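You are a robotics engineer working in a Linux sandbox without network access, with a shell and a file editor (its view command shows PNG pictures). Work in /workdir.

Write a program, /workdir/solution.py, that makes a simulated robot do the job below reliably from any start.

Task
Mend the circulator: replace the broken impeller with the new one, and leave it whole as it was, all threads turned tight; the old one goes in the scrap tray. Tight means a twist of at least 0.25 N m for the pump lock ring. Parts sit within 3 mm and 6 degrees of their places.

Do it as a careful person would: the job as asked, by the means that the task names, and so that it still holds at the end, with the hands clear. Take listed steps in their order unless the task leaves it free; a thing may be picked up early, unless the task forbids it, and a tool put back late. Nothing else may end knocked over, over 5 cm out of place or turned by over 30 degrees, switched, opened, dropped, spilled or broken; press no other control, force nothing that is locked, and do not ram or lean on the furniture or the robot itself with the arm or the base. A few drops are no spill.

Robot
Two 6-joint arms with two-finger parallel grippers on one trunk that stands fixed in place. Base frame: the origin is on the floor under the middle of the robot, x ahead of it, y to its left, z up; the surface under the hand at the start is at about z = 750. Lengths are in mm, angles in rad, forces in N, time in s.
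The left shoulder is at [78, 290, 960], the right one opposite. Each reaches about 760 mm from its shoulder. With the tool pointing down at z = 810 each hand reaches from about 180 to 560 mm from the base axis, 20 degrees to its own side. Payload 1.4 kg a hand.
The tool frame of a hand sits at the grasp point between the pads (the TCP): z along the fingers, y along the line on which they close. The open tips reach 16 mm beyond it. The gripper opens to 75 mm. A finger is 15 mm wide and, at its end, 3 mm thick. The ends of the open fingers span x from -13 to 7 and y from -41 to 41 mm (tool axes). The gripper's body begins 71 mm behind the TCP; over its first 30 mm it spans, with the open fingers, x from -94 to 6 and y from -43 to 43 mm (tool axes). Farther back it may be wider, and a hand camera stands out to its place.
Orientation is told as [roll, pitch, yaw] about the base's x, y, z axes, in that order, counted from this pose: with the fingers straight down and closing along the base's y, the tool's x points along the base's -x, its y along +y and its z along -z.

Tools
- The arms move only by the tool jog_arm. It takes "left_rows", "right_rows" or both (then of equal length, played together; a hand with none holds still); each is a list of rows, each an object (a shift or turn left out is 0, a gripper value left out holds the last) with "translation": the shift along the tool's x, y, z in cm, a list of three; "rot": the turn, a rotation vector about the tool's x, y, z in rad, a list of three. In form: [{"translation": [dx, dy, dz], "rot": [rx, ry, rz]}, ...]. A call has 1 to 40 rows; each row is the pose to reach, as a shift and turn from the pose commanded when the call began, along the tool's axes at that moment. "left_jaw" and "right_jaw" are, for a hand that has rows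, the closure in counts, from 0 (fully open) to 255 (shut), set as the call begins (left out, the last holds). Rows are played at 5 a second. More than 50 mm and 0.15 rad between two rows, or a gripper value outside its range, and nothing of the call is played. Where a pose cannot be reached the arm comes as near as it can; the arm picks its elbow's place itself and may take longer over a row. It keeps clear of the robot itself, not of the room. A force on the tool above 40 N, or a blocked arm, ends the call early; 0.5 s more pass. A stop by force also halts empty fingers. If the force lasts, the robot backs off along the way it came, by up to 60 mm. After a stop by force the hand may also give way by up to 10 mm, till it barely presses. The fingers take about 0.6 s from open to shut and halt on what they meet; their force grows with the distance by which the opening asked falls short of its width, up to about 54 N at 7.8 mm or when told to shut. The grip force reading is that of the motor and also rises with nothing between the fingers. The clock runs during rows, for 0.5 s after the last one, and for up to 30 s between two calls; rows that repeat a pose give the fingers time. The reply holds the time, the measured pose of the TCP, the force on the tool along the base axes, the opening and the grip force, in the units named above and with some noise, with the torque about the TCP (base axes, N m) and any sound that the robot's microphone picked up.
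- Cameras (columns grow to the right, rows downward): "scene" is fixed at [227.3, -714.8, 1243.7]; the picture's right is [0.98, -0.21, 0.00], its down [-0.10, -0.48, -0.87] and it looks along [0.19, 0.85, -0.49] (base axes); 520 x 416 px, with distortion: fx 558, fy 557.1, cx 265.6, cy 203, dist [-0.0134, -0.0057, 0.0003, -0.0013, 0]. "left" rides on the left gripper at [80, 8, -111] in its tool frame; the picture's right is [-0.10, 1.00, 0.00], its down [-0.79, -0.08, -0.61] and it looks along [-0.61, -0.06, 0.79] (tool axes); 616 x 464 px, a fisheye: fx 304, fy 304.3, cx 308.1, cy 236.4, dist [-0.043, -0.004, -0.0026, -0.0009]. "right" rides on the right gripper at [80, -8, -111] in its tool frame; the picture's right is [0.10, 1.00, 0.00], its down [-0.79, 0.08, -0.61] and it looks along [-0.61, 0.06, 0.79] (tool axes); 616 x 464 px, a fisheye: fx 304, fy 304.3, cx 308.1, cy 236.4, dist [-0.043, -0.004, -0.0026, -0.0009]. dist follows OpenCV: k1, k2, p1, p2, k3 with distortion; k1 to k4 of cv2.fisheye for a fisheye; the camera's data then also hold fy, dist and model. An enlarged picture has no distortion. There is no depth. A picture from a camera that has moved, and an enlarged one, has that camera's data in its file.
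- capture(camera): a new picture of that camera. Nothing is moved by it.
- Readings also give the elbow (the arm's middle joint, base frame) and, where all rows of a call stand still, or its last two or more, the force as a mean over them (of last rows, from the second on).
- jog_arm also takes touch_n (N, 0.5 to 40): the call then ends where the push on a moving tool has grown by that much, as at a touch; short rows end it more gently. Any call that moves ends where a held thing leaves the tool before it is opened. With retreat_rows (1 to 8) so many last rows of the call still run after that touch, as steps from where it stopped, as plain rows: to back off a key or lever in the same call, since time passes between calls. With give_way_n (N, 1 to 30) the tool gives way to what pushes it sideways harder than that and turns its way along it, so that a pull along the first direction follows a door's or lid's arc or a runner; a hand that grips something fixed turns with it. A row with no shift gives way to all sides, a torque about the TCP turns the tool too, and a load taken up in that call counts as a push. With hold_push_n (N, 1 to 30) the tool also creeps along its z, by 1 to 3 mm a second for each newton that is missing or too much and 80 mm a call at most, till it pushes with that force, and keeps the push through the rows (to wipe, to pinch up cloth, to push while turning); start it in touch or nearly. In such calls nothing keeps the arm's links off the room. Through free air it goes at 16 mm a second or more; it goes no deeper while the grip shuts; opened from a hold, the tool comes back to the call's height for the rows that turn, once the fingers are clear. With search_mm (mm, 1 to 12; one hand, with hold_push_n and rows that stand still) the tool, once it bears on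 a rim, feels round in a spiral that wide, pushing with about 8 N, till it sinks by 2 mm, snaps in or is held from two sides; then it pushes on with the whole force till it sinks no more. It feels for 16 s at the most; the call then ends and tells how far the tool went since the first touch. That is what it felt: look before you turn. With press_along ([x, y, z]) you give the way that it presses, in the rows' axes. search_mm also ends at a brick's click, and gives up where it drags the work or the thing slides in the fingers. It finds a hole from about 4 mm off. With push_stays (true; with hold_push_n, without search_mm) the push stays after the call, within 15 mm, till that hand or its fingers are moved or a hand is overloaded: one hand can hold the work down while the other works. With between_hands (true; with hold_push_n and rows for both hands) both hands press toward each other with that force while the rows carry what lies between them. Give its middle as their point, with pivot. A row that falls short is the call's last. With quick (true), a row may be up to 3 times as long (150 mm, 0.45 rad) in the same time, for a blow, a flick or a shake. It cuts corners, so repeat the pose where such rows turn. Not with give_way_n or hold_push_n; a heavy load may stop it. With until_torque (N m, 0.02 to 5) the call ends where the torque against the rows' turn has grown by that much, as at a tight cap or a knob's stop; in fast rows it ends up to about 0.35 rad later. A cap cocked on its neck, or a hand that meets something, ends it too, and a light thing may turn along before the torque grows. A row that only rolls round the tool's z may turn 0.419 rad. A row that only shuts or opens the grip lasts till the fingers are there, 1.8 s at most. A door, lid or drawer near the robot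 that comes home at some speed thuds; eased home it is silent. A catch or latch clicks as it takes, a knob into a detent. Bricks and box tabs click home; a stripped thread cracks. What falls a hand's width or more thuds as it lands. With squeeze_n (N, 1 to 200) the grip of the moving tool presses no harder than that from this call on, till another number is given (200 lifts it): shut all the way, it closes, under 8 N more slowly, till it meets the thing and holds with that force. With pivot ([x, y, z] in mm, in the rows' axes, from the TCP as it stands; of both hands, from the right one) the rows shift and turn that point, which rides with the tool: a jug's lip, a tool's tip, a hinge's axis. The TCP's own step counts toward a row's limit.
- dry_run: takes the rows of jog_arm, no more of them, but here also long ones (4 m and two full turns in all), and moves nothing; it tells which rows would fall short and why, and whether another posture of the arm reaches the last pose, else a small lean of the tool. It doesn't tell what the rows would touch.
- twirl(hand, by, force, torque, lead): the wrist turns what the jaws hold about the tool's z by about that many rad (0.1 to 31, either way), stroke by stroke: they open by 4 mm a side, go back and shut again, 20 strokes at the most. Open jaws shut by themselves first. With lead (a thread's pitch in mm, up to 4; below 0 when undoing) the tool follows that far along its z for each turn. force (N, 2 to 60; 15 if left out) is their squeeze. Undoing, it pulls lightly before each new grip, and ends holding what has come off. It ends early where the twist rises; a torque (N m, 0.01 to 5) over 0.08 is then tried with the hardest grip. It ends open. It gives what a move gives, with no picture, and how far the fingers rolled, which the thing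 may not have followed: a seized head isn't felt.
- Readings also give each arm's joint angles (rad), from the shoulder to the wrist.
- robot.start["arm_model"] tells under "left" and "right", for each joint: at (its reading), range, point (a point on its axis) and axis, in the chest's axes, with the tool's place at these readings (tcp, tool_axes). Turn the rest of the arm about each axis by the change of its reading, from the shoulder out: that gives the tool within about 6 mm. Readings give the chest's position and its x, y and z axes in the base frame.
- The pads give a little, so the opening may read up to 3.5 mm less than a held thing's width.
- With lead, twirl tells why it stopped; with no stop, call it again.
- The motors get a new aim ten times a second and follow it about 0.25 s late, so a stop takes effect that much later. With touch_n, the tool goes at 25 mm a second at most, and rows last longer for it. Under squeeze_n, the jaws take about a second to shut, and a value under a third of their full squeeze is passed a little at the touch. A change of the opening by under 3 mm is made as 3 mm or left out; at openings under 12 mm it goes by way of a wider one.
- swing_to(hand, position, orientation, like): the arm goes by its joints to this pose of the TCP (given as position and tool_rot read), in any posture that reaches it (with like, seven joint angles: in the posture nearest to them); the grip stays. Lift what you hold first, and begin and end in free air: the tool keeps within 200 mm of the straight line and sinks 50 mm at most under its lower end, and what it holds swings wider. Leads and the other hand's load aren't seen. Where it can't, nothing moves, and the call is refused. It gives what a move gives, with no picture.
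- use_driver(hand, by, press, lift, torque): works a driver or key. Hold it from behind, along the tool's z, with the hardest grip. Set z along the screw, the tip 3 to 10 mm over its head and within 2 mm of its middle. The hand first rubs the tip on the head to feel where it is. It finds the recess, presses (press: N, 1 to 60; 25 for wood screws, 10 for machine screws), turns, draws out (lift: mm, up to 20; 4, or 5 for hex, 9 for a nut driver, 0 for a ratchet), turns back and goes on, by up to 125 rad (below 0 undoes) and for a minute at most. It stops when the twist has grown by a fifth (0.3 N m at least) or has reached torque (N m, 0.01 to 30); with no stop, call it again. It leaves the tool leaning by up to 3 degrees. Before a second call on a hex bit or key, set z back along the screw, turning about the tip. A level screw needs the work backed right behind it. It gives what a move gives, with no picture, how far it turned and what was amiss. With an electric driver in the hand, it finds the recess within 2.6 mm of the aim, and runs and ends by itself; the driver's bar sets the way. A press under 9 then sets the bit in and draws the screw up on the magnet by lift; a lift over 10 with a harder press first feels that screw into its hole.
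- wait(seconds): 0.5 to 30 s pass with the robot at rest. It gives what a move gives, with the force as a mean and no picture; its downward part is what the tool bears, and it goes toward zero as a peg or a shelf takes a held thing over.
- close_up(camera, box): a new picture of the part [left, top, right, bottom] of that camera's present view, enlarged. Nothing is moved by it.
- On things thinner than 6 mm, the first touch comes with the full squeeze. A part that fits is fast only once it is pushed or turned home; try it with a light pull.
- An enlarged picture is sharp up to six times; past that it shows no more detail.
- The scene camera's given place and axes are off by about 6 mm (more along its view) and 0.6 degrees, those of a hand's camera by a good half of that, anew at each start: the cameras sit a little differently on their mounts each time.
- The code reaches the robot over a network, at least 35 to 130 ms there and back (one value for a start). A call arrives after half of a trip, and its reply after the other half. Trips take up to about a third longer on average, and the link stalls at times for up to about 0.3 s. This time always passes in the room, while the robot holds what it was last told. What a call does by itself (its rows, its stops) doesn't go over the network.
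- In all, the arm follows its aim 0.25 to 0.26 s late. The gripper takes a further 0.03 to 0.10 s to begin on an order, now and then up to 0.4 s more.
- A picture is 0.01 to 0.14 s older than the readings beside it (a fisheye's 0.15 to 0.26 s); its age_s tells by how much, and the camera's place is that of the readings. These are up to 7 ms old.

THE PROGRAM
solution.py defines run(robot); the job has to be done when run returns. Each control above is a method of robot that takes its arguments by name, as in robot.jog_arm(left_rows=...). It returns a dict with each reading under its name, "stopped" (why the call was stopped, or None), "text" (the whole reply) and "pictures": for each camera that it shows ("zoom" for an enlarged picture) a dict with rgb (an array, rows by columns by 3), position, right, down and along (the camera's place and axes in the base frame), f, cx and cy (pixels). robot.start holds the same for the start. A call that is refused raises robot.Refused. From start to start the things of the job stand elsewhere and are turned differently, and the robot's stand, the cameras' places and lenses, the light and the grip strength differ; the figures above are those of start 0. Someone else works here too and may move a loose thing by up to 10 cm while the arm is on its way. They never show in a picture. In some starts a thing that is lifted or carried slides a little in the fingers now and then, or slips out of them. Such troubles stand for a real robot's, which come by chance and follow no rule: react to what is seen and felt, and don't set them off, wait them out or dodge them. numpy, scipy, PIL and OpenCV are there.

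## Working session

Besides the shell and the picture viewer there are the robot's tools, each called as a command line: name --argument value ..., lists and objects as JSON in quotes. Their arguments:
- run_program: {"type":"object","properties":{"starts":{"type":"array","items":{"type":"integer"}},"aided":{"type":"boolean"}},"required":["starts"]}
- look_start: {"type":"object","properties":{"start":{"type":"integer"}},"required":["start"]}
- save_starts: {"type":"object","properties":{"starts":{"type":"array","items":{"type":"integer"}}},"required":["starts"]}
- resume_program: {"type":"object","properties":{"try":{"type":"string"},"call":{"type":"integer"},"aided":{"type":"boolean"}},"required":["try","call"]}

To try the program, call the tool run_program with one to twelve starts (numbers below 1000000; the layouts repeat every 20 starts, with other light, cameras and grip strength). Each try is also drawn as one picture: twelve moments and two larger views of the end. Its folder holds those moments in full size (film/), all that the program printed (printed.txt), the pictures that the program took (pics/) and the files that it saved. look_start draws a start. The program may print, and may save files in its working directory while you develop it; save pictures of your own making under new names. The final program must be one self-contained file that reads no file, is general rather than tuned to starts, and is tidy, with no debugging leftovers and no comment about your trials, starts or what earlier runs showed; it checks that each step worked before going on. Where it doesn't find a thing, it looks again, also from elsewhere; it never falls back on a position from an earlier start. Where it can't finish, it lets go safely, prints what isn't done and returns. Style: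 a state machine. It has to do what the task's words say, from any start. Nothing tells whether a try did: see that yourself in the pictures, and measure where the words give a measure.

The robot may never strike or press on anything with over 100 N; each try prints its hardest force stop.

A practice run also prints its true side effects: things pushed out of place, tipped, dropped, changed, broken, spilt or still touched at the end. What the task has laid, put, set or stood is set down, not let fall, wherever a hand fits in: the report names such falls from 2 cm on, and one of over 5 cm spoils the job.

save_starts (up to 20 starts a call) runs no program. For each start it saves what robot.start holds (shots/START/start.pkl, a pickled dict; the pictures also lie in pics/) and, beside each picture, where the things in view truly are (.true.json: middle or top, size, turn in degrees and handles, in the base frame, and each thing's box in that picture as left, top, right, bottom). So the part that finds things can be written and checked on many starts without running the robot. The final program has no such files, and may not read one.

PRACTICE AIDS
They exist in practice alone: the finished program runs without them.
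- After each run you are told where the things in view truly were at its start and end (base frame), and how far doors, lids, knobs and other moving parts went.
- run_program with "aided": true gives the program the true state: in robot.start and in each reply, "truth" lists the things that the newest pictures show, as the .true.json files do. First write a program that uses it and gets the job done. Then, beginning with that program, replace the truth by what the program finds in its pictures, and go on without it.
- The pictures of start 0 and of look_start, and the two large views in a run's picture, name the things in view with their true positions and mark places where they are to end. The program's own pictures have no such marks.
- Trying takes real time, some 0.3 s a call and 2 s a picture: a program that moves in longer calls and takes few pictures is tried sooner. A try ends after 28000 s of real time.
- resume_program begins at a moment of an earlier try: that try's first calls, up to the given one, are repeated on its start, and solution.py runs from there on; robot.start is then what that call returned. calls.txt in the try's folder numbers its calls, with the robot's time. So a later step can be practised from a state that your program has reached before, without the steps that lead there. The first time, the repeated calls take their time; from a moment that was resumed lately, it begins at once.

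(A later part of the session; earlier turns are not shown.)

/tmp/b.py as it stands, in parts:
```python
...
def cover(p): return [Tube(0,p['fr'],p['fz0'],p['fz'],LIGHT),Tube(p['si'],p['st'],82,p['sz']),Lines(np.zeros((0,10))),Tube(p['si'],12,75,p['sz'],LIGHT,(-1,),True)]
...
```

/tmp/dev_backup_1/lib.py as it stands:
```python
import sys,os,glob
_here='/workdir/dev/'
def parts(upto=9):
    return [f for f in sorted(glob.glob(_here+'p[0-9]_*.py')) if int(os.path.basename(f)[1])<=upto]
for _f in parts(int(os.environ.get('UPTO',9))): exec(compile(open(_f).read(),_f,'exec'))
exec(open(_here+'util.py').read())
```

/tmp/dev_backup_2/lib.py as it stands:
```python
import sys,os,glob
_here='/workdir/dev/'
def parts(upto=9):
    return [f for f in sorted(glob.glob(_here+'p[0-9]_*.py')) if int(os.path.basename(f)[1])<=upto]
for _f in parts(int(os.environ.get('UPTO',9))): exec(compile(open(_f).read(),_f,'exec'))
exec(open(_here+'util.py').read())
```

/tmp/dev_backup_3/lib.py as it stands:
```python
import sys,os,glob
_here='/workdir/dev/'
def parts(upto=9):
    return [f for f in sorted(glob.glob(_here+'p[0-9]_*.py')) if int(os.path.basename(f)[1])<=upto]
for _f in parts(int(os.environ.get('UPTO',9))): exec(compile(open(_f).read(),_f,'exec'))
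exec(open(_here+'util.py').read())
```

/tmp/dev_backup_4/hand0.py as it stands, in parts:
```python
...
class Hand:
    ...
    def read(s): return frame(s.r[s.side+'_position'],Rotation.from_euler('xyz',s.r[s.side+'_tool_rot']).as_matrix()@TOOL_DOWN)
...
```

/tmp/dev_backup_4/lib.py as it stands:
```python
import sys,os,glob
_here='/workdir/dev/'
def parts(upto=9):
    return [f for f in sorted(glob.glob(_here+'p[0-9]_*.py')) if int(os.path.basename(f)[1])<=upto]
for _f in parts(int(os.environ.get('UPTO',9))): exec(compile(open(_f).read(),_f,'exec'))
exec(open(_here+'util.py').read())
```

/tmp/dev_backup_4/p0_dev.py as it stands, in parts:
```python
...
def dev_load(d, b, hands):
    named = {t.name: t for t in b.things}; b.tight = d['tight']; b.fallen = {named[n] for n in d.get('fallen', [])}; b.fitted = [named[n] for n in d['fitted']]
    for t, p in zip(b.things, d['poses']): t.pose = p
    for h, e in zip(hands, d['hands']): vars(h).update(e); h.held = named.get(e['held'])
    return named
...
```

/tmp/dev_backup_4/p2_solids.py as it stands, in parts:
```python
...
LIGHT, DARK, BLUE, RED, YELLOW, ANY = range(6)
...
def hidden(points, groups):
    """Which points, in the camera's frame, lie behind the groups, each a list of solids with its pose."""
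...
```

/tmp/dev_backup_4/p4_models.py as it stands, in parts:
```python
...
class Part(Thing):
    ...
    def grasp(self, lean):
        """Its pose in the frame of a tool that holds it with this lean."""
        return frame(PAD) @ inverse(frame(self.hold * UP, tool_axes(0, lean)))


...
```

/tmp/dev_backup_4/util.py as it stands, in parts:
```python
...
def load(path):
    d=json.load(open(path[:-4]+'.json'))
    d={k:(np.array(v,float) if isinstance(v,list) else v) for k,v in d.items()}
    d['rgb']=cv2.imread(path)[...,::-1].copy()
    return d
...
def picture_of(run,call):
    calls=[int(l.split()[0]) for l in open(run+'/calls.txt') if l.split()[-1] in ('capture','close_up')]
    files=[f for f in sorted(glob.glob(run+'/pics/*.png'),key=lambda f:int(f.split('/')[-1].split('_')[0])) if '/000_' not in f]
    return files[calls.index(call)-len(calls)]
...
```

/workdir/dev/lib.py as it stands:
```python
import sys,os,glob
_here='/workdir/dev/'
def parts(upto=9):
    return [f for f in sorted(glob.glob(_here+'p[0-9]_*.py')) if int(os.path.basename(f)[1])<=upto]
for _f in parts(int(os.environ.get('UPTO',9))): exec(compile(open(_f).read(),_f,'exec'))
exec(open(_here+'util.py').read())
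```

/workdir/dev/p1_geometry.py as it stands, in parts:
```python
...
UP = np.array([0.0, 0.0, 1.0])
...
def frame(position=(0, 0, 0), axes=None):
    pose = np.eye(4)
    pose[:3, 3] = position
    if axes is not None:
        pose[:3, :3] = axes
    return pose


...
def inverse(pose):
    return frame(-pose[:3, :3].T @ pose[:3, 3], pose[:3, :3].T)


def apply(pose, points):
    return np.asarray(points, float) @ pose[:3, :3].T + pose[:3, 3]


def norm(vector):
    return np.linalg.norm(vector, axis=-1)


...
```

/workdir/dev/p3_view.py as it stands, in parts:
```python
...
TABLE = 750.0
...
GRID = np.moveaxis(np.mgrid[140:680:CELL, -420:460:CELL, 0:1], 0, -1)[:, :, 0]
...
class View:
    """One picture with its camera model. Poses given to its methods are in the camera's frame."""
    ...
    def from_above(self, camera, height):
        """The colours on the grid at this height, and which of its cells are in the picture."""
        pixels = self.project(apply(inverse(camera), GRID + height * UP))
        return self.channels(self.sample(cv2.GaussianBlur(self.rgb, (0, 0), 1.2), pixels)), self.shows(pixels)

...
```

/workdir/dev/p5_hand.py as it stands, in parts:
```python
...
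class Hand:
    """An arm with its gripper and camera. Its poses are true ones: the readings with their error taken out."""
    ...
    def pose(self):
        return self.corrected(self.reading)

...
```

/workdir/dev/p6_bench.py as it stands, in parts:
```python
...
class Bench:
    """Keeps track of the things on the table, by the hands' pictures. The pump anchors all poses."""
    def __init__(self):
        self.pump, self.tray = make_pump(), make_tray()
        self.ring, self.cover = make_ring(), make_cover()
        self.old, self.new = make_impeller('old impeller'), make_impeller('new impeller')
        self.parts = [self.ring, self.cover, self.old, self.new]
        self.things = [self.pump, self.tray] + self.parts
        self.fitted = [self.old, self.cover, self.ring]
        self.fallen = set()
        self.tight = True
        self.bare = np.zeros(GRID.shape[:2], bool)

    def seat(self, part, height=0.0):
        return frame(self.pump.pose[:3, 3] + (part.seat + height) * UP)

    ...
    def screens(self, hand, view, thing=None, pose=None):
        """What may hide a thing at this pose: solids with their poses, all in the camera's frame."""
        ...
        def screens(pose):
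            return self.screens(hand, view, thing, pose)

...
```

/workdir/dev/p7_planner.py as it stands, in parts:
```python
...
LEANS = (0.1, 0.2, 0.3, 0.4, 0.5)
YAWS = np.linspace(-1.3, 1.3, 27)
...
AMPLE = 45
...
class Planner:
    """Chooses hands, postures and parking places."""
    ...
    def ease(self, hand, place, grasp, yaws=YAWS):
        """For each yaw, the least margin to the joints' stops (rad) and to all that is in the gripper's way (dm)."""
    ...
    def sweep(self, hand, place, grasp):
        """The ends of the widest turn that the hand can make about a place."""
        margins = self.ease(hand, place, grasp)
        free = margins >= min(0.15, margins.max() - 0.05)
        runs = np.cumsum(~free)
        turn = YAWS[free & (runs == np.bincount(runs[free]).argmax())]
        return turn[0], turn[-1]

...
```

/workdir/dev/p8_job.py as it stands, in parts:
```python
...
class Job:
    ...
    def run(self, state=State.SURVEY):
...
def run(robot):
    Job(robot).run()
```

View /tmp/parkmap.png

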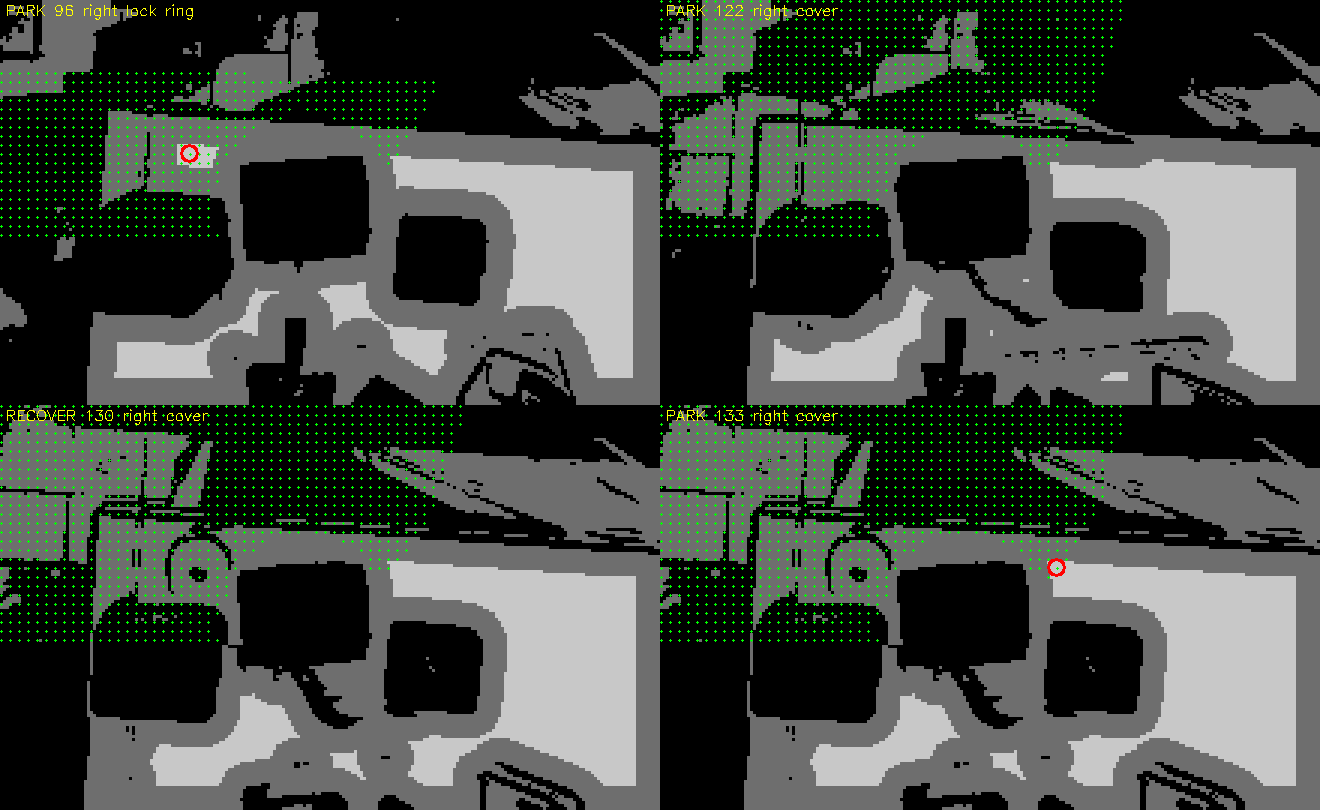

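```bash
cd /workdir && cat > /tmp/handchoice.py <<'E'
exec(open('/workdir/dev/lib.py').read())
import sys,time
from multiprocessing import Pool
def best_parking(pl,hand,part,grasp):
    b=pl.bench;options=[]
    room, points = b.room(part)[::3, ::3], GRID[::3, ::3] + TABLE * UP
    away = points - b.pump.pose[:3, 3]
    merits = np.minimum(room, 65) / 100 - norm(away) / 1500 - 0.4 * (room < AMPLE)
    usable = (room >= part.size[0] / 2 + 8) & (away[..., 0] < 40)
    for merit, point in zip(merits[usable], points[usable]):
        margin = pl.ease(hand, frame(point), grasp, YAWS[1::3]).max()
        if margin > 0.08: options.append(2 * margin + merit)
    return max(options,default=-1),len(options)
def one(run):
    recs=[];out=[]
    with open(f'{run}/states.pkl','rb') as f:
        while True:
            try: recs.append(pickle.load(f))
            except EOFError: break
    for i,d in enumerate(recs):
        if not (d['state']=='UNSCREW' or d['state']=='TAKE' and d['part']=='cover' and 'cover' in d['fitted']): continue
        b=Bench();hands=[Hand.__new__(Hand),Hand.__new__(Hand)];named=dev_load(d,b,hands)
        b.bare=np.unpackbits(d['bare'])[:b.bare.size].reshape(b.bare.shape)>0
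        pl=Planner(b,hands);part=named[d['part']];s=''
        t=time.process_time()
        for h in hands:
            ms=[]
            for lean in LEANS:
                g=part.grasp(lean);m=pl.ease(h,b.seat(part),g).max()
                turn=np.ptp(pl.sweep(h,b.seat(part),g)) if part is b.ring else 0
                ms.append((m+.1*turn-.2*abs(lean-.2),lean,m,turn))
            m=max(ms);p=best_parking(pl,h,part,part.grasp(m[1]))
            s+=f' | {h.side[0]} merit {m[0]:5.2f} lean {m[1]} m {m[2]:5.2f} turn {m[3]:.1f} park {p[0]:5.2f} n {p[1]:3d}'
        k=int(run.split('start')[1])
        out.append((k%20,f"{k%20:2d} {k:3d} {d['part'][-5:]:5s} {recs[i+1]['hand'][0]} y{b.pump.pose[1,3]:4.0f}"+s+f' {time.process_time()-t:.1f}s'))
    return out
runs=[r for p in ('023','028','021') for r in sorted(glob.glob(f'/workdir/runs/{p}_start*'))]
with Pool(4) as P: res=sum(P.map(one,runs),[])
for k,l in sorted(res): print(l)
E
nproc; python3 /tmp/handchoice.py
```

```text
2
 0  40  ring r y -20 | l merit  0.44 lean 0.4 m  0.30 turn 1.8 park  1.14 n 367 | r merit  0.48 lean 0.3 m  0.30 turn 2.0 park  1.15 n 112 5.3s
 0  40 cover r y -20 | l merit  0.26 lean 0.4 m  0.30 turn 0.0 park  1.10 n 276 | r merit  0.28 lean 0.3 m  0.30 turn 0.0 park  1.10 n  94 4.0s
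 0 100  ring r y -20 | l merit  0.44 lean 0.4 m  0.30 turn 1.8 park  1.14 n 377 | r merit  0.48 lean 0.3 m  0.30 turn 2.0 park  1.15 n 123 5.1s
 0 100 cover r y -20 | l merit  0.26 lean 0.4 m  0.30 turn 0.0 park  1.14 n 272 | r merit  0.28 lean 0.3 m  0.30 turn 0.0 park  1.11 n  94 3.6s
 1  41  ring l y 117 | l merit  0.55 lean 0.2 m  0.30 turn 2.5 park  1.07 n 129 | r merit  0.02 lean 0.5 m  0.04 turn 0.4 park  0.90 n  32 2.1s
 1  41 cover l y 117 | l merit  0.30 lean 0.2 m  0.30 turn 0.0 park  1.01 n 102 | r merit -0.02 lean 0.5 m  0.04 turn 0.0 park  0.99 n  36 1.5s
 1 101  ring l y 115 | l merit  0.55 lean 0.2 m  0.30 turn 2.5 park  1.09 n 137 | r merit -0.05 lean 0.5 m -0.02 turn 0.3 park  0.89 n  34 1.7s
 1 101 cover l y 115 | l merit  0.30 lean 0.2 m  0.30 turn 0.0 park  1.06 n 136 | r merit -0.08 lean 0.5 m -0.02 turn 0.0 park  0.99 n  34 1.4s
 2  42  ring r y  -7 | l merit  0.41 lean 0.5 m  0.30 turn 1.7 park  1.15 n 478 | r merit  0.48 lean 0.3 m  0.30 turn 2.0 park  1.15 n 169 6.8s
 2  42 cover r y  -7 | l merit  0.26 lean 0.4 m  0.30 turn 0.0 park  1.15 n 480 | r merit  0.28 lean 0.3 m  0.30 turn 0.0 park  1.14 n 113 5.8s
 2 102  ring r y  -7 | l merit  0.41 lean 0.5 m  0.30 turn 1.7 park  1.15 n 479 | r merit  0.48 lean 0.3 m  0.30 turn 2.0 park  1.15 n 156 5.4s
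 2 102 cover r y  -7 | l merit  0.26 lean 0.4 m  0.30 turn 0.0 park  1.14 n 380 | r merit  0.28 lean 0.3 m  0.30 turn 0.0 park  1.13 n  77 4.1s
 3  43  ring r y -16 | l merit  0.45 lean 0.3 m  0.30 turn 1.7 park  1.06 n 157 | r merit  0.56 lean 0.2 m  0.30 turn 2.6 park  0.98 n  10 2.6s
 3  43 cover r y -16 | l merit  0.28 lean 0.3 m  0.30 turn 0.0 park  1.07 n 181 | r merit  0.30 lean 0.2 m  0.30 turn 0.0 park -1.00 n   0 2.6s
 3 103  ring r y -14 | l merit  0.46 lean 0.3 m  0.30 turn 1.8 park  1.09 n 168 | r merit  0.56 lean 0.2 m  0.30 turn 2.6 park  1.02 n  14 2.6s
 3 103 cover r y -14 | l merit  0.28 lean 0.3 m  0.30 turn 0.0 park  1.07 n 182 | r merit  0.30 lean 0.2 m  0.30 turn 0.0 park  0.10 n   1 1.9s
 4  44  ring l y   5 | l merit  0.54 lean 0.2 m  0.30 turn 2.4 park  1.06 n 276 | r merit  0.54 lean 0.2 m  0.30 turn 2.4 park  1.13 n 100 5.0s
 4  44 cover l y   5 | l merit  0.30 lean 0.2 m  0.30 turn 0.0 park  1.04 n 272 | r merit  0.30 lean 0.2 m  0.30 turn 0.0 park  1.13 n 108 4.4s
 4 104  ring l y   5 | l merit  0.54 lean 0.2 m  0.30 turn 2.4 park  1.05 n 274 | r merit  0.54 lean 0.2 m  0.30 turn 2.4 park  1.13 n  95 3.6s
 4 104 cover l y   5 | l merit  0.30 lean 0.2 m  0.30 turn 0.0 park  1.05 n 276 | r merit  0.30 lean 0.2 m  0.30 turn 0.0 park  1.09 n  83 3.1s
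 5  45  ring l y  36 | l merit  0.42 lean 0.5 m  0.30 turn 1.8 park  1.15 n 361 | r merit  0.39 lean 0.5 m  0.30 turn 1.5 park  1.15 n 176 5.1s
 5  45 cover l y  36 | l merit  0.26 lean 0.4 m  0.30 turn 0.0 park  1.14 n 281 | r merit  0.24 lean 0.5 m  0.30 turn 0.0 park  1.14 n  96 3.5s
 5 105  ring l y  36 | l merit  0.42 lean 0.4 m  0.30 turn 1.6 park  1.15 n 360 | r merit  0.39 lean 0.5 m  0.30 turn 1.5 park  1.15 n 170 4.2s
 5 105 cover l y  36 | l merit  0.26 lean 0.4 m  0.30 turn 0.0 park  1.15 n 274 | r merit  0.24 lean 0.5 m  0.30 turn 0.0 park  1.15 n 112 3.7s
 6  46  ring r y   6 | l merit  0.46 lean 0.3 m  0.30 turn 1.8 park  1.15 n 336 | r merit  0.55 lean 0.2 m  0.30 turn 2.5 park  1.15 n 108 4.3s
 6  46 cover r y   6 | l merit  0.28 lean 0.3 m  0.30 turn 0.0 park  1.13 n 327 | r merit  0.30 lean 0.2 m  0.30 turn 0.0 park  1.14 n  96 4.2s
 6 106  ring r y   6 | l merit  0.46 lean 0.3 m  0.30 turn 1.8 park  1.15 n 312 | r merit  0.55 lean 0.2 m  0.30 turn 2.5 park  1.15 n 110 3.9s
 6 106 cover r y   6 | l merit  0.28 lean 0.3 m  0.30 turn 0.0 park  1.08 n 313 | r merit  0.30 lean 0.2 m  0.30 turn 0.0 park  1.14 n  92 3.9s
 7  47  ring l y  99 | l merit  0.56 lean 0.2 m  0.30 turn 2.6 park  1.13 n  91 | r merit  0.39 lean 0.5 m  0.30 turn 1.5 park -1.00 n   0 1.7s
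 7  47 cover l y  99 | l merit  0.30 lean 0.2 m  0.30 turn 0.0 park  1.04 n  83 | r merit  0.25 lean 0.4 m  0.29 turn 0.0 park  0.48 n  16 1.4s
 7 107  ring l y  99 | l merit  0.56 lean 0.2 m  0.30 turn 2.6 park  1.13 n  95 | r merit  0.39 lean 0.5 m  0.30 turn 1.5 park  0.47 n   6 1.3s
 7 107 cover l y  99 | l merit  0.30 lean 0.2 m  0.30 turn 0.0 park  1.04 n  83 | r merit  0.26 lean 0.4 m  0.30 turn 0.0 park  0.47 n  23 1.1s
 8  48  ring l y  -1 | l merit  0.55 lean 0.2 m  0.30 turn 2.5 park  1.06 n 143 | r merit  0.49 lean 0.2 m  0.30 turn 1.9 park  1.05 n  15 2.5s
 8  48 cover l y  -1 | l merit  0.30 lean 0.2 m  0.30 turn 0.0 park  0.99 n  76 | r merit  0.30 lean 0.2 m  0.30 turn 0.0 park  1.02 n  18 1.4s
 8 108  ring l y  -1 | l merit  0.55 lean 0.2 m  0.30 turn 2.5 park  1.06 n 142 | r merit  0.49 lean 0.2 m  0.30 turn 1.9 park  1.05 n  15 2.0s
 8 108 cover l y  -1 | l merit  0.30 lean 0.2 m  0.30 turn 0.0 park  1.01 n  68 | r merit  0.30 lean 0.2 m  0.30 turn 0.0 park  0.48 n   5 1.1s
 9  29  ring r y -55 | l merit  0.23 lean 0.5 m  0.21 turn 0.8 park  1.15 n 446 | r merit  0.49 lean 0.3 m  0.30 turn 2.1 park  1.15 n 140 5.9s
 9  29 cover r y -55 | l merit  0.15 lean 0.5 m  0.21 turn 0.0 park  1.08 n 365 | r merit  0.28 lean 0.3 m  0.30 turn 0.0 park  1.08 n  94 4.9s
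 9  49  ring r y -53 | l merit  0.25 lean 0.5 m  0.22 turn 0.9 park  1.15 n 452 | r merit  0.49 lean 0.3 m  0.30 turn 2.1 park  1.15 n 131 6.5s
 9  49 cover r y -53 | l merit  0.16 lean 0.5 m  0.22 turn 0.0 park  1.05 n 397 | r merit  0.28 lean 0.3 m  0.30 turn 0.0 park  1.06 n  80 5.2s
 9 109  ring r y -54 | l merit  0.24 lean 0.5 m  0.22 turn 0.8 park  1.15 n 436 | r merit  0.49 lean 0.3 m  0.30 turn 2.1 park  1.15 n 131 4.8s
 9 109 cover r y -54 | l merit  0.16 lean 0.5 m  0.22 turn 0.0 park  1.08 n 406 | r merit  0.28 lean 0.3 m  0.30 turn 0.0 park  1.08 n  83 4.2s
10  30  ring l y  94 | l merit  0.56 lean 0.2 m  0.30 turn 2.6 park  1.07 n  88 | r merit  0.45 lean 0.3 m  0.30 turn 1.7 park -1.00 n   0 1.5s
10  30 cover l y  94 | l merit  0.30 lean 0.2 m  0.30 turn 0.0 park  0.96 n  36 | r merit  0.28 lean 0.3 m  0.30 turn 0.0 park -1.00 n   0 0.6s
10  50  ring l y  94 | l merit  0.56 lean 0.2 m  0.30 turn 2.6 park  1.06 n  81 | r merit  0.45 lean 0.3 m  0.30 turn 1.7 park -1.00 n   0 1.5s
10  50 cover l y  94 | l merit  0.30 lean 0.2 m  0.30 turn 0.0 park  0.96 n  33 | r merit  0.28 lean 0.3 m  0.30 turn 0.0 park -1.00 n   0 0.5s
10 110  ring l y  94 | l merit  0.56 lean 0.2 m  0.30 turn 2.6 park  1.07 n  91 | r merit  0.46 lean 0.3 m  0.30 turn 1.8 park -1.00 n   0 1.2s
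10 110 cover l y  94 | l merit  0.30 lean 0.2 m  0.30 turn 0.0 park  0.96 n  35 | r merit  0.28 lean 0.3 m  0.30 turn 0.0 park -1.00 n   0 0.6s
11  31  ring l y  10 | l merit  0.50 lean 0.2 m  0.29 turn 2.1 park  1.10 n 162 | r merit  0.50 lean 0.2 m  0.28 turn 2.2 park  0.46 n   1 2.5s
11  31 cover l y  10 | l merit  0.30 lean 0.2 m  0.30 turn 0.0 park  1.05 n 128 | r merit  0.28 lean 0.2 m  0.28 turn 0.0 park  0.26 n   1 1.6s
11 111  ring l y  11 | l merit  0.50 lean 0.2 m  0.29 turn 2.1 park  1.09 n 165 | r merit  0.50 lean 0.2 m  0.28 turn 2.2 park  0.45 n   1 2.4s
11 111 cover l y  11 | l merit  0.30 lean 0.2 m  0.30 turn 0.0 park  1.04 n 132 | r merit  0.28 lean 0.2 m  0.28 turn 0.0 park  0.26 n   1 1.8s
12  32  ring l y   2 | l merit  0.54 lean 0.2 m  0.30 turn 2.4 park  1.07 n 176 | r merit  0.54 lean 0.2 m  0.30 turn 2.4 park  0.23 n   2 2.5s
12  32 cover l y   2 | l merit  0.30 lean 0.2 m  0.30 turn 0.0 park  1.02 n 105 | r merit  0.30 lean 0.2 m  0.30 turn 0.0 park -1.00 n   0 1.4s
13  33  ring l y  42 | l merit  0.49 lean 0.3 m  0.30 turn 2.1 park  1.10 n 263 | r merit  0.41 lean 0.5 m  0.30 turn 1.7 park  1.10 n  98 3.7s
13  33 cover l y  42 | l merit  0.28 lean 0.3 m  0.30 turn 0.0 park  1.10 n 253 | r merit  0.26 lean 0.4 m  0.30 turn 0.0 park  1.10 n  83 3.3s
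13  53  ring l y  42 | l merit  0.49 lean 0.3 m  0.30 turn 2.1 park  1.14 n 279 | r merit  0.41 lean 0.5 m  0.30 turn 1.7 park  1.14 n 115 4.4s
13  53 cover l y  42 | l merit  0.28 lean 0.3 m  0.30 turn 0.0 park  1.11 n 265 | r merit  0.26 lean 0.4 m  0.30 turn 0.0 park  1.11 n  77 3.7s
14  34  ring l y  64 | l merit  0.55 lean 0.2 m  0.30 turn 2.5 park  1.08 n 133 | r merit  0.38 lean 0.5 m  0.30 turn 1.4 park -1.00 n   0 1.8s
14  34 cover l y  64 | l merit  0.30 lean 0.2 m  0.30 turn 0.0 park  1.05 n  60 | r merit  0.24 lean 0.5 m  0.30 turn 0.0 park -1.00 n   0 0.7s
15  35  ring l y -18 | l merit  0.53 lean 0.2 m  0.30 turn 2.3 park  1.14 n 161 | r merit  0.53 lean 0.2 m  0.30 turn 2.3 park  0.74 n   8 2.8s
15  35 cover l y -18 | l merit  0.30 lean 0.2 m  0.30 turn 0.0 park  1.07 n 112 | r merit  0.30 lean 0.2 m  0.30 turn 0.0 park -1.00 n   0 1.5s
15  55  ring l y -18 | l merit  0.53 lean 0.2 m  0.30 turn 2.3 park  1.13 n 158 | r merit  0.53 lean 0.2 m  0.30 turn 2.3 park  0.73 n   8 2.5s
15  55 cover l y -18 | l merit  0.30 lean 0.2 m  0.30 turn 0.0 park  1.07 n 114 | r merit  0.30 lean 0.2 m  0.30 turn 0.0 park -1.00 n   0 1.7s
16  36  ring l y  18 | l merit  0.53 lean 0.2 m  0.30 turn 2.3 park  1.08 n 132 | r merit  0.44 lean 0.4 m  0.30 turn 1.8 park  0.54 n   5 1.9s
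16  36 cover l y  18 | l merit  0.30 lean 0.2 m  0.30 turn 0.0 park  1.05 n 113 | r merit  0.28 lean 0.3 m  0.30 turn 0.0 park  0.46 n   6 1.6s
17  37  ring r y -46 | l merit  0.41 lean 0.5 m  0.30 turn 1.7 park  1.14 n 405 | r merit  0.48 lean 0.3 m  0.30 turn 2.0 park  1.15 n 108 5.7s
17  37 cover r y -46 | l merit  0.26 lean 0.4 m  0.30 turn 0.0 park  1.06 n 355 | r merit  0.28 lean 0.3 m  0.30 turn 0.0 park  1.06 n  82 4.4s
18  38  ring l y   4 | l merit  0.55 lean 0.2 m  0.30 turn 2.5 park  1.07 n 142 | r merit  0.48 lean 0.2 m  0.30 turn 1.8 park -1.00 n   0 1.7s
18  38 cover l y   4 | l merit  0.30 lean 0.2 m  0.30 turn 0.0 park  1.01 n  77 | r merit  0.30 lean 0.2 m  0.30 turn 0.0 park -1.00 n   0 0.9s
19  39  ring r y -40 | l merit  0.40 lean 0.5 m  0.30 turn 1.6 park  1.06 n 207 | r merit  0.55 lean 0.2 m  0.30 turn 2.5 park  0.84 n  13 2.9s
19  39 cover r y -40 | l merit  0.26 lean 0.4 m  0.30 turn 0.0 park  1.06 n 217 | r merit  0.30 lean 0.2 m  0.30 turn 0.0 park  0.82 n  13 3.0s
```

```bash
cd /workdir && cat > /tmp/rooms.py <<'E'
exec(open('/workdir/dev/lib.py').read())
tiles=[]
for run in [r for p in ('021','023','028') for r in sorted(glob.glob(f'/workdir/runs/{p}_start*'))]:
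    recs=[]
    with open(f'{run}/states.pkl','rb') as f:
        while True:
            try: recs.append(pickle.load(f))
            except EOFError: break
    d=recs[-1]
    d=[r for r in recs if r['state']=='TAKE' and r['part']=='old impeller'][0]
    b=Bench();hands=[Hand.__new__(Hand),Hand.__new__(Hand)];named=dev_load(d,b,hands)
    b.bare=np.unpackbits(d['bare'])[:b.bare.size].reshape(b.bare.shape)>0
    b.ring.pose=b.cover.pose=None
    room=b.room(b.cover)
    im=np.zeros(room.shape+(3,),np.uint8);im[b.bare]=80;im[room>0]=(160,110,60);im[room>=34]=(230,230,230)
    im[0]=im[:,0]=(0,0,255)
    cv2.putText(im,run.split('start')[1],(190,12),0,.4,(0,255,255),1)
    tiles.append(im)
cv2.imwrite('/tmp/rooms.png',np.vstack([np.hstack(tiles[i:i+6]) for i in range(0,36,6)]))
E
python3 /tmp/rooms.py
```

```text
(no output)
```

View /tmp/rooms.png

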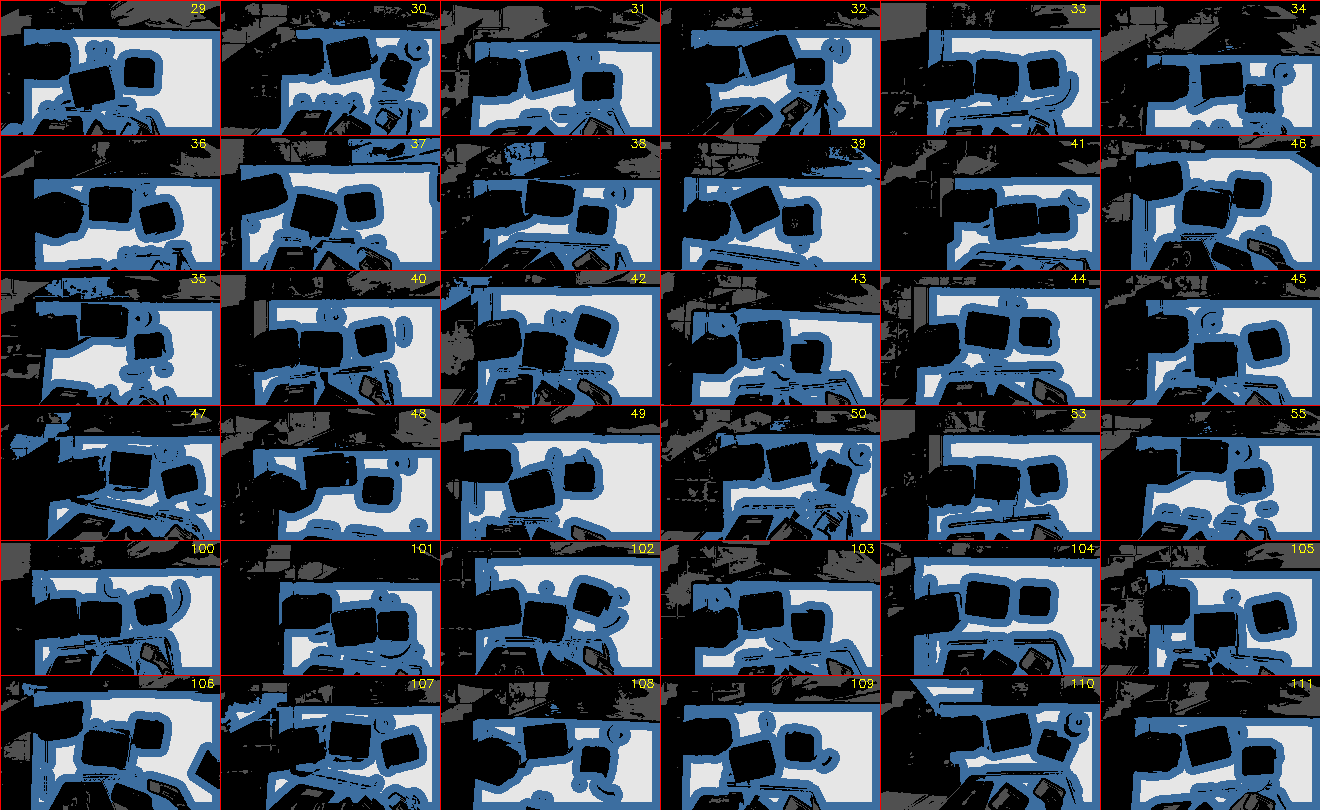

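```bash
cd /workdir && grep -n "^def \|^class " dev/util.py; ls runs/028_start110/pics | grep -v zoom | grep png | tr '\n' ' '; cat > /tmp/tones.py <<'E'
exec(open('/workdir/dev/lib.py').read())
import json
from PIL import Image
def load_view(f):
    p=json.load(open(f[:-4]+'.json'));p['rgb']=np.array(Image.open(f).convert('RGB'));return View(p)
def states(run):
    recs=[]
    with open(f'{run}/states.pkl','rb') as f:
        while True:
            try: recs.append(pickle.load(f))
            except EOFError: break
    return recs
def cases(run):
    """(bench, hand, view) for each whole view that the table is mapped from."""
    recs=states(run)
    def restore(d):
        b=Bench();hands=[Hand.__new__(Hand),Hand.__new__(Hand)];dev_load(d,b,hands);return b,hands
    fs=[f for f in sorted(glob.glob(run+'/pics/*.png')) if f.endswith(('left.png','right.png'))]
    b,hands=restore(recs[1])
    for f in fs[:4]: yield b,hands['right' in f],load_view(f),f
    parks=[r for r in recs if r['state']=='PARK'][:2]
    for d,f in zip(parks,fs[4:6]):
        b,hands=restore(d)
        yield b,hands['right' in f],load_view(f),f
def parts_of(b,hand,view):
    camera = hand.camera(view)
    tones, shown = view.from_above(camera, TABLE)
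    points = apply(inverse(camera), GRID.reshape(-1, 3) + TABLE * UP)
    seen = shown & ~hidden(points, b.screens(hand, view)).reshape(shown.shape)
    seen = cv2.erode(seen.astype(np.uint8), np.ones((5, 5))) > 0
    return tones,seen
if __name__=='__main__':
    rows=[]
    for run in ('028_start110','021_start39','028_start107','023_start55','034_start143','021_start37'):
        row=[]
        for b,hand,view,f in cases('/workdir/runs/'+run):
            tones,seen=parts_of(b,hand,view);light=tones[...,LIGHT]
            t70=np.median(light[seen & (light >= np.percentile(light[seen], 70))])
            near=seen&(norm(GRID[...,:2]-b.pump.pose[:2,3])<200)
            tn=np.percentile(light[near],80) if near.sum()>50 else np.nan
            im=cv2.applyColorMap(np.clip(255+(light-tn)*40,0,255).astype(np.uint8),cv2.COLORMAP_JET);im[~seen]=0
            cv2.putText(im,f'{t70-tn:.1f} {near.sum()}',(120,12),0,.4,(255,255,255),1)
            row.append(im)
        rows.append(np.hstack(row))
    cv2.imwrite('/tmp/tones.png',np.vstack(rows))
E
python3 /tmp/tones.py
```

```text
2:def load(path):
7:def truths(i):
12:def start(i): return pickle.load(open(f'/workdir/shots/{i}/start.pkl','rb'))
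13:def overlay(v,scale=2,crop=None,size=None,text=''):
23:def sheet(ims,cols,out='/tmp/m.png'):
28:def records(path):
34:def picture_of(run,call):
38:def replay(run,rec):
000_left.png 000_right.png 000_scene.png 003_right.png 007_left.png 115_left.png 142_left.png 144_left.png 147_left.png 
```

View /tmp/tones.png

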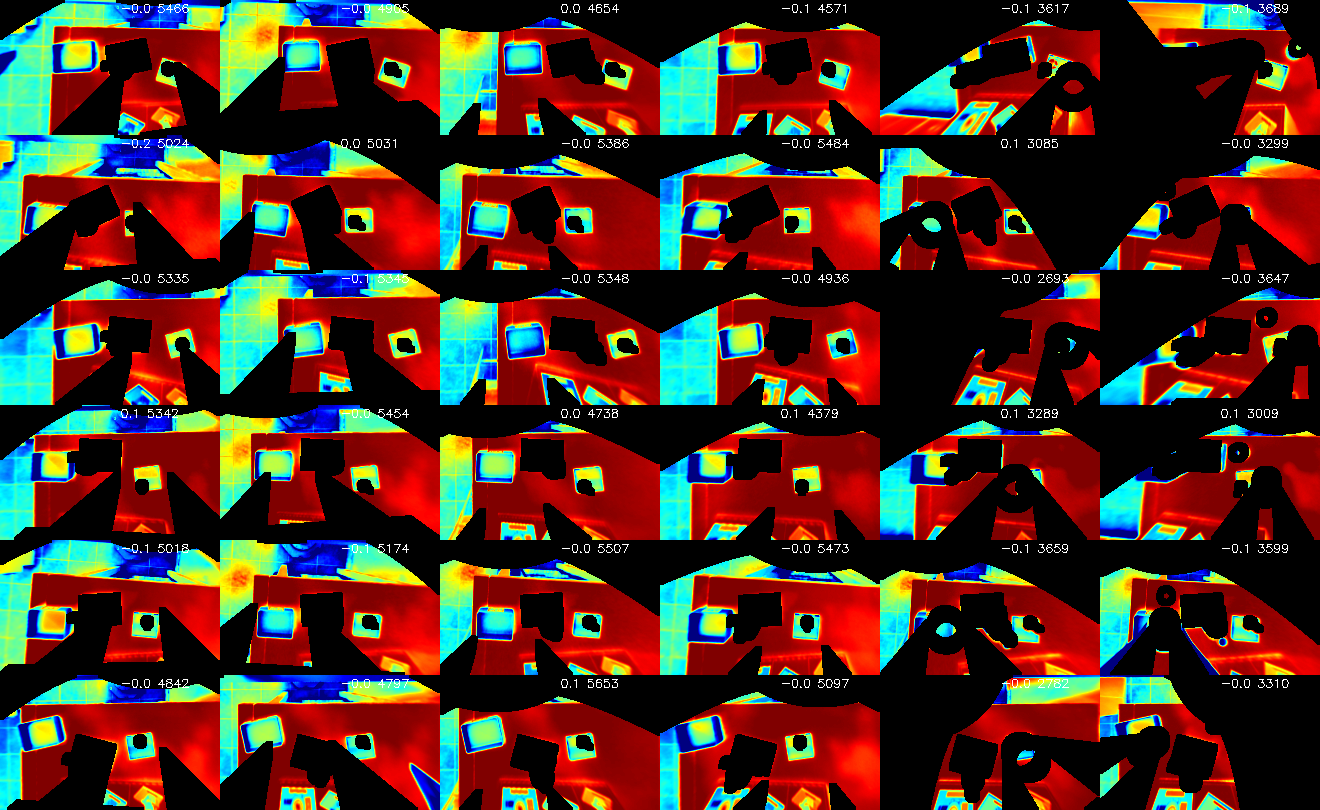

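```bash
cd /workdir && cat > /tmp/thr.py <<'E'
__name__='x'
exec(open('/tmp/tones.py').read())
T=(-3.5,-2.5,-2.0,-1.6)
tiles=[]
for run in [r for p in ('021','023','028','034') for r in sorted(glob.glob(f'/workdir/runs/{p}_start*'))]:
    bare={t:np.zeros(GRID.shape[:2],bool) for t in T}
    for b,hand,view,f in cases(run):
        tones,seen=parts_of(b,hand,view);light=tones[...,LIGHT]
        table = np.median(tones[seen & (light >= np.percentile(light[seen], 70))], axis=0)
        change = tones - table
        smooth = np.hypot(*np.gradient(light)) < 0.3
        for t in T:
            plain = smooth & (change[..., LIGHT] > t) & (np.abs(change[..., [BLUE, RED]]).max(-1) < 0.6)
            bare[t]=np.where(seen,plain,bare[t])
    b.ring.pose=b.cover.pose=None;out=[]
    im=np.zeros(GRID.shape[:2]+(3,),np.uint8)
    for t,c in zip(T,((0,0,255),(0,200,255),(0,200,0),(200,200,200))):
        b.bare=bare[t];room=b.room(b.cover);im[bare[t]]=c
        out.append(int(((room>=45)&(GRID[...,0]<b.pump.pose[0,3]+40)&(np.abs(GRID[...,1])<330)).sum()))
    print(run[-12:],out);im[0]=im[:,0]=(255,0,0);tiles.append(im)
cv2.imwrite('/tmp/rooms.png',np.vstack([np.hstack(tiles[i:i+6]) for i in range(0,36,6)]))
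E
python3 /tmp/thr.py
```

```text
/021_start29 [2407, 2407, 2407, 2407]
/021_start30 [23, 23, 23, 23]
/021_start31 [259, 259, 259, 255]
/021_start32 [107, 107, 107, 107]
/021_start33 [874, 874, 874, 874]
/021_start34 [65, 65, 65, 65]
/021_start36 [241, 241, 241, 241]
/021_start37 [1879, 1879, 1879, 1879]
/021_start38 [52, 52, 52, 52]
/021_start39 [874, 874, 874, 874]
/021_start41 [280, 280, 280, 280]
/021_start46 [1812, 1812, 1812, 1812]
/023_start35 [758, 758, 758, 758]
/023_start40 [671, 671, 671, 671]
/023_start42 [1926, 1926, 1926, 1926]
/023_start43 [643, 643, 643, 643]
/023_start44 [856, 856, 856, 856]
/023_start45 [806, 806, 806, 806]
/023_start47 [0, 0, 0, 0]
/023_start48 [107, 107, 107, 107]
/023_start49 [2375, 2375, 2375, 2375]
/023_start50 [35, 35, 35, 35]
/023_start53 [948, 948, 948, 948]
/023_start55 [349, 349, 349, 349]
028_start100 [614, 614, 614, 614]
028_start101 [167, 167, 167, 167]
028_start102 [1574, 1574, 1574, 1574]
028_start103 [708, 708, 708, 708]
028_start104 [1004, 1004, 1004, 1004]
028_start105 [1053, 1053, 1053, 1053]
028_start106 [1821, 1821, 1821, 1821]
028_start107 [60, 60, 60, 60]
028_start108 [104, 104, 104, 104]
028_start109 [1655, 1655, 1655, 1655]
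028_start110 [80, 66, 40, 36]
028_start111 [310, 310, 310, 310]
034_start143 [633, 633, 633, 633]
```

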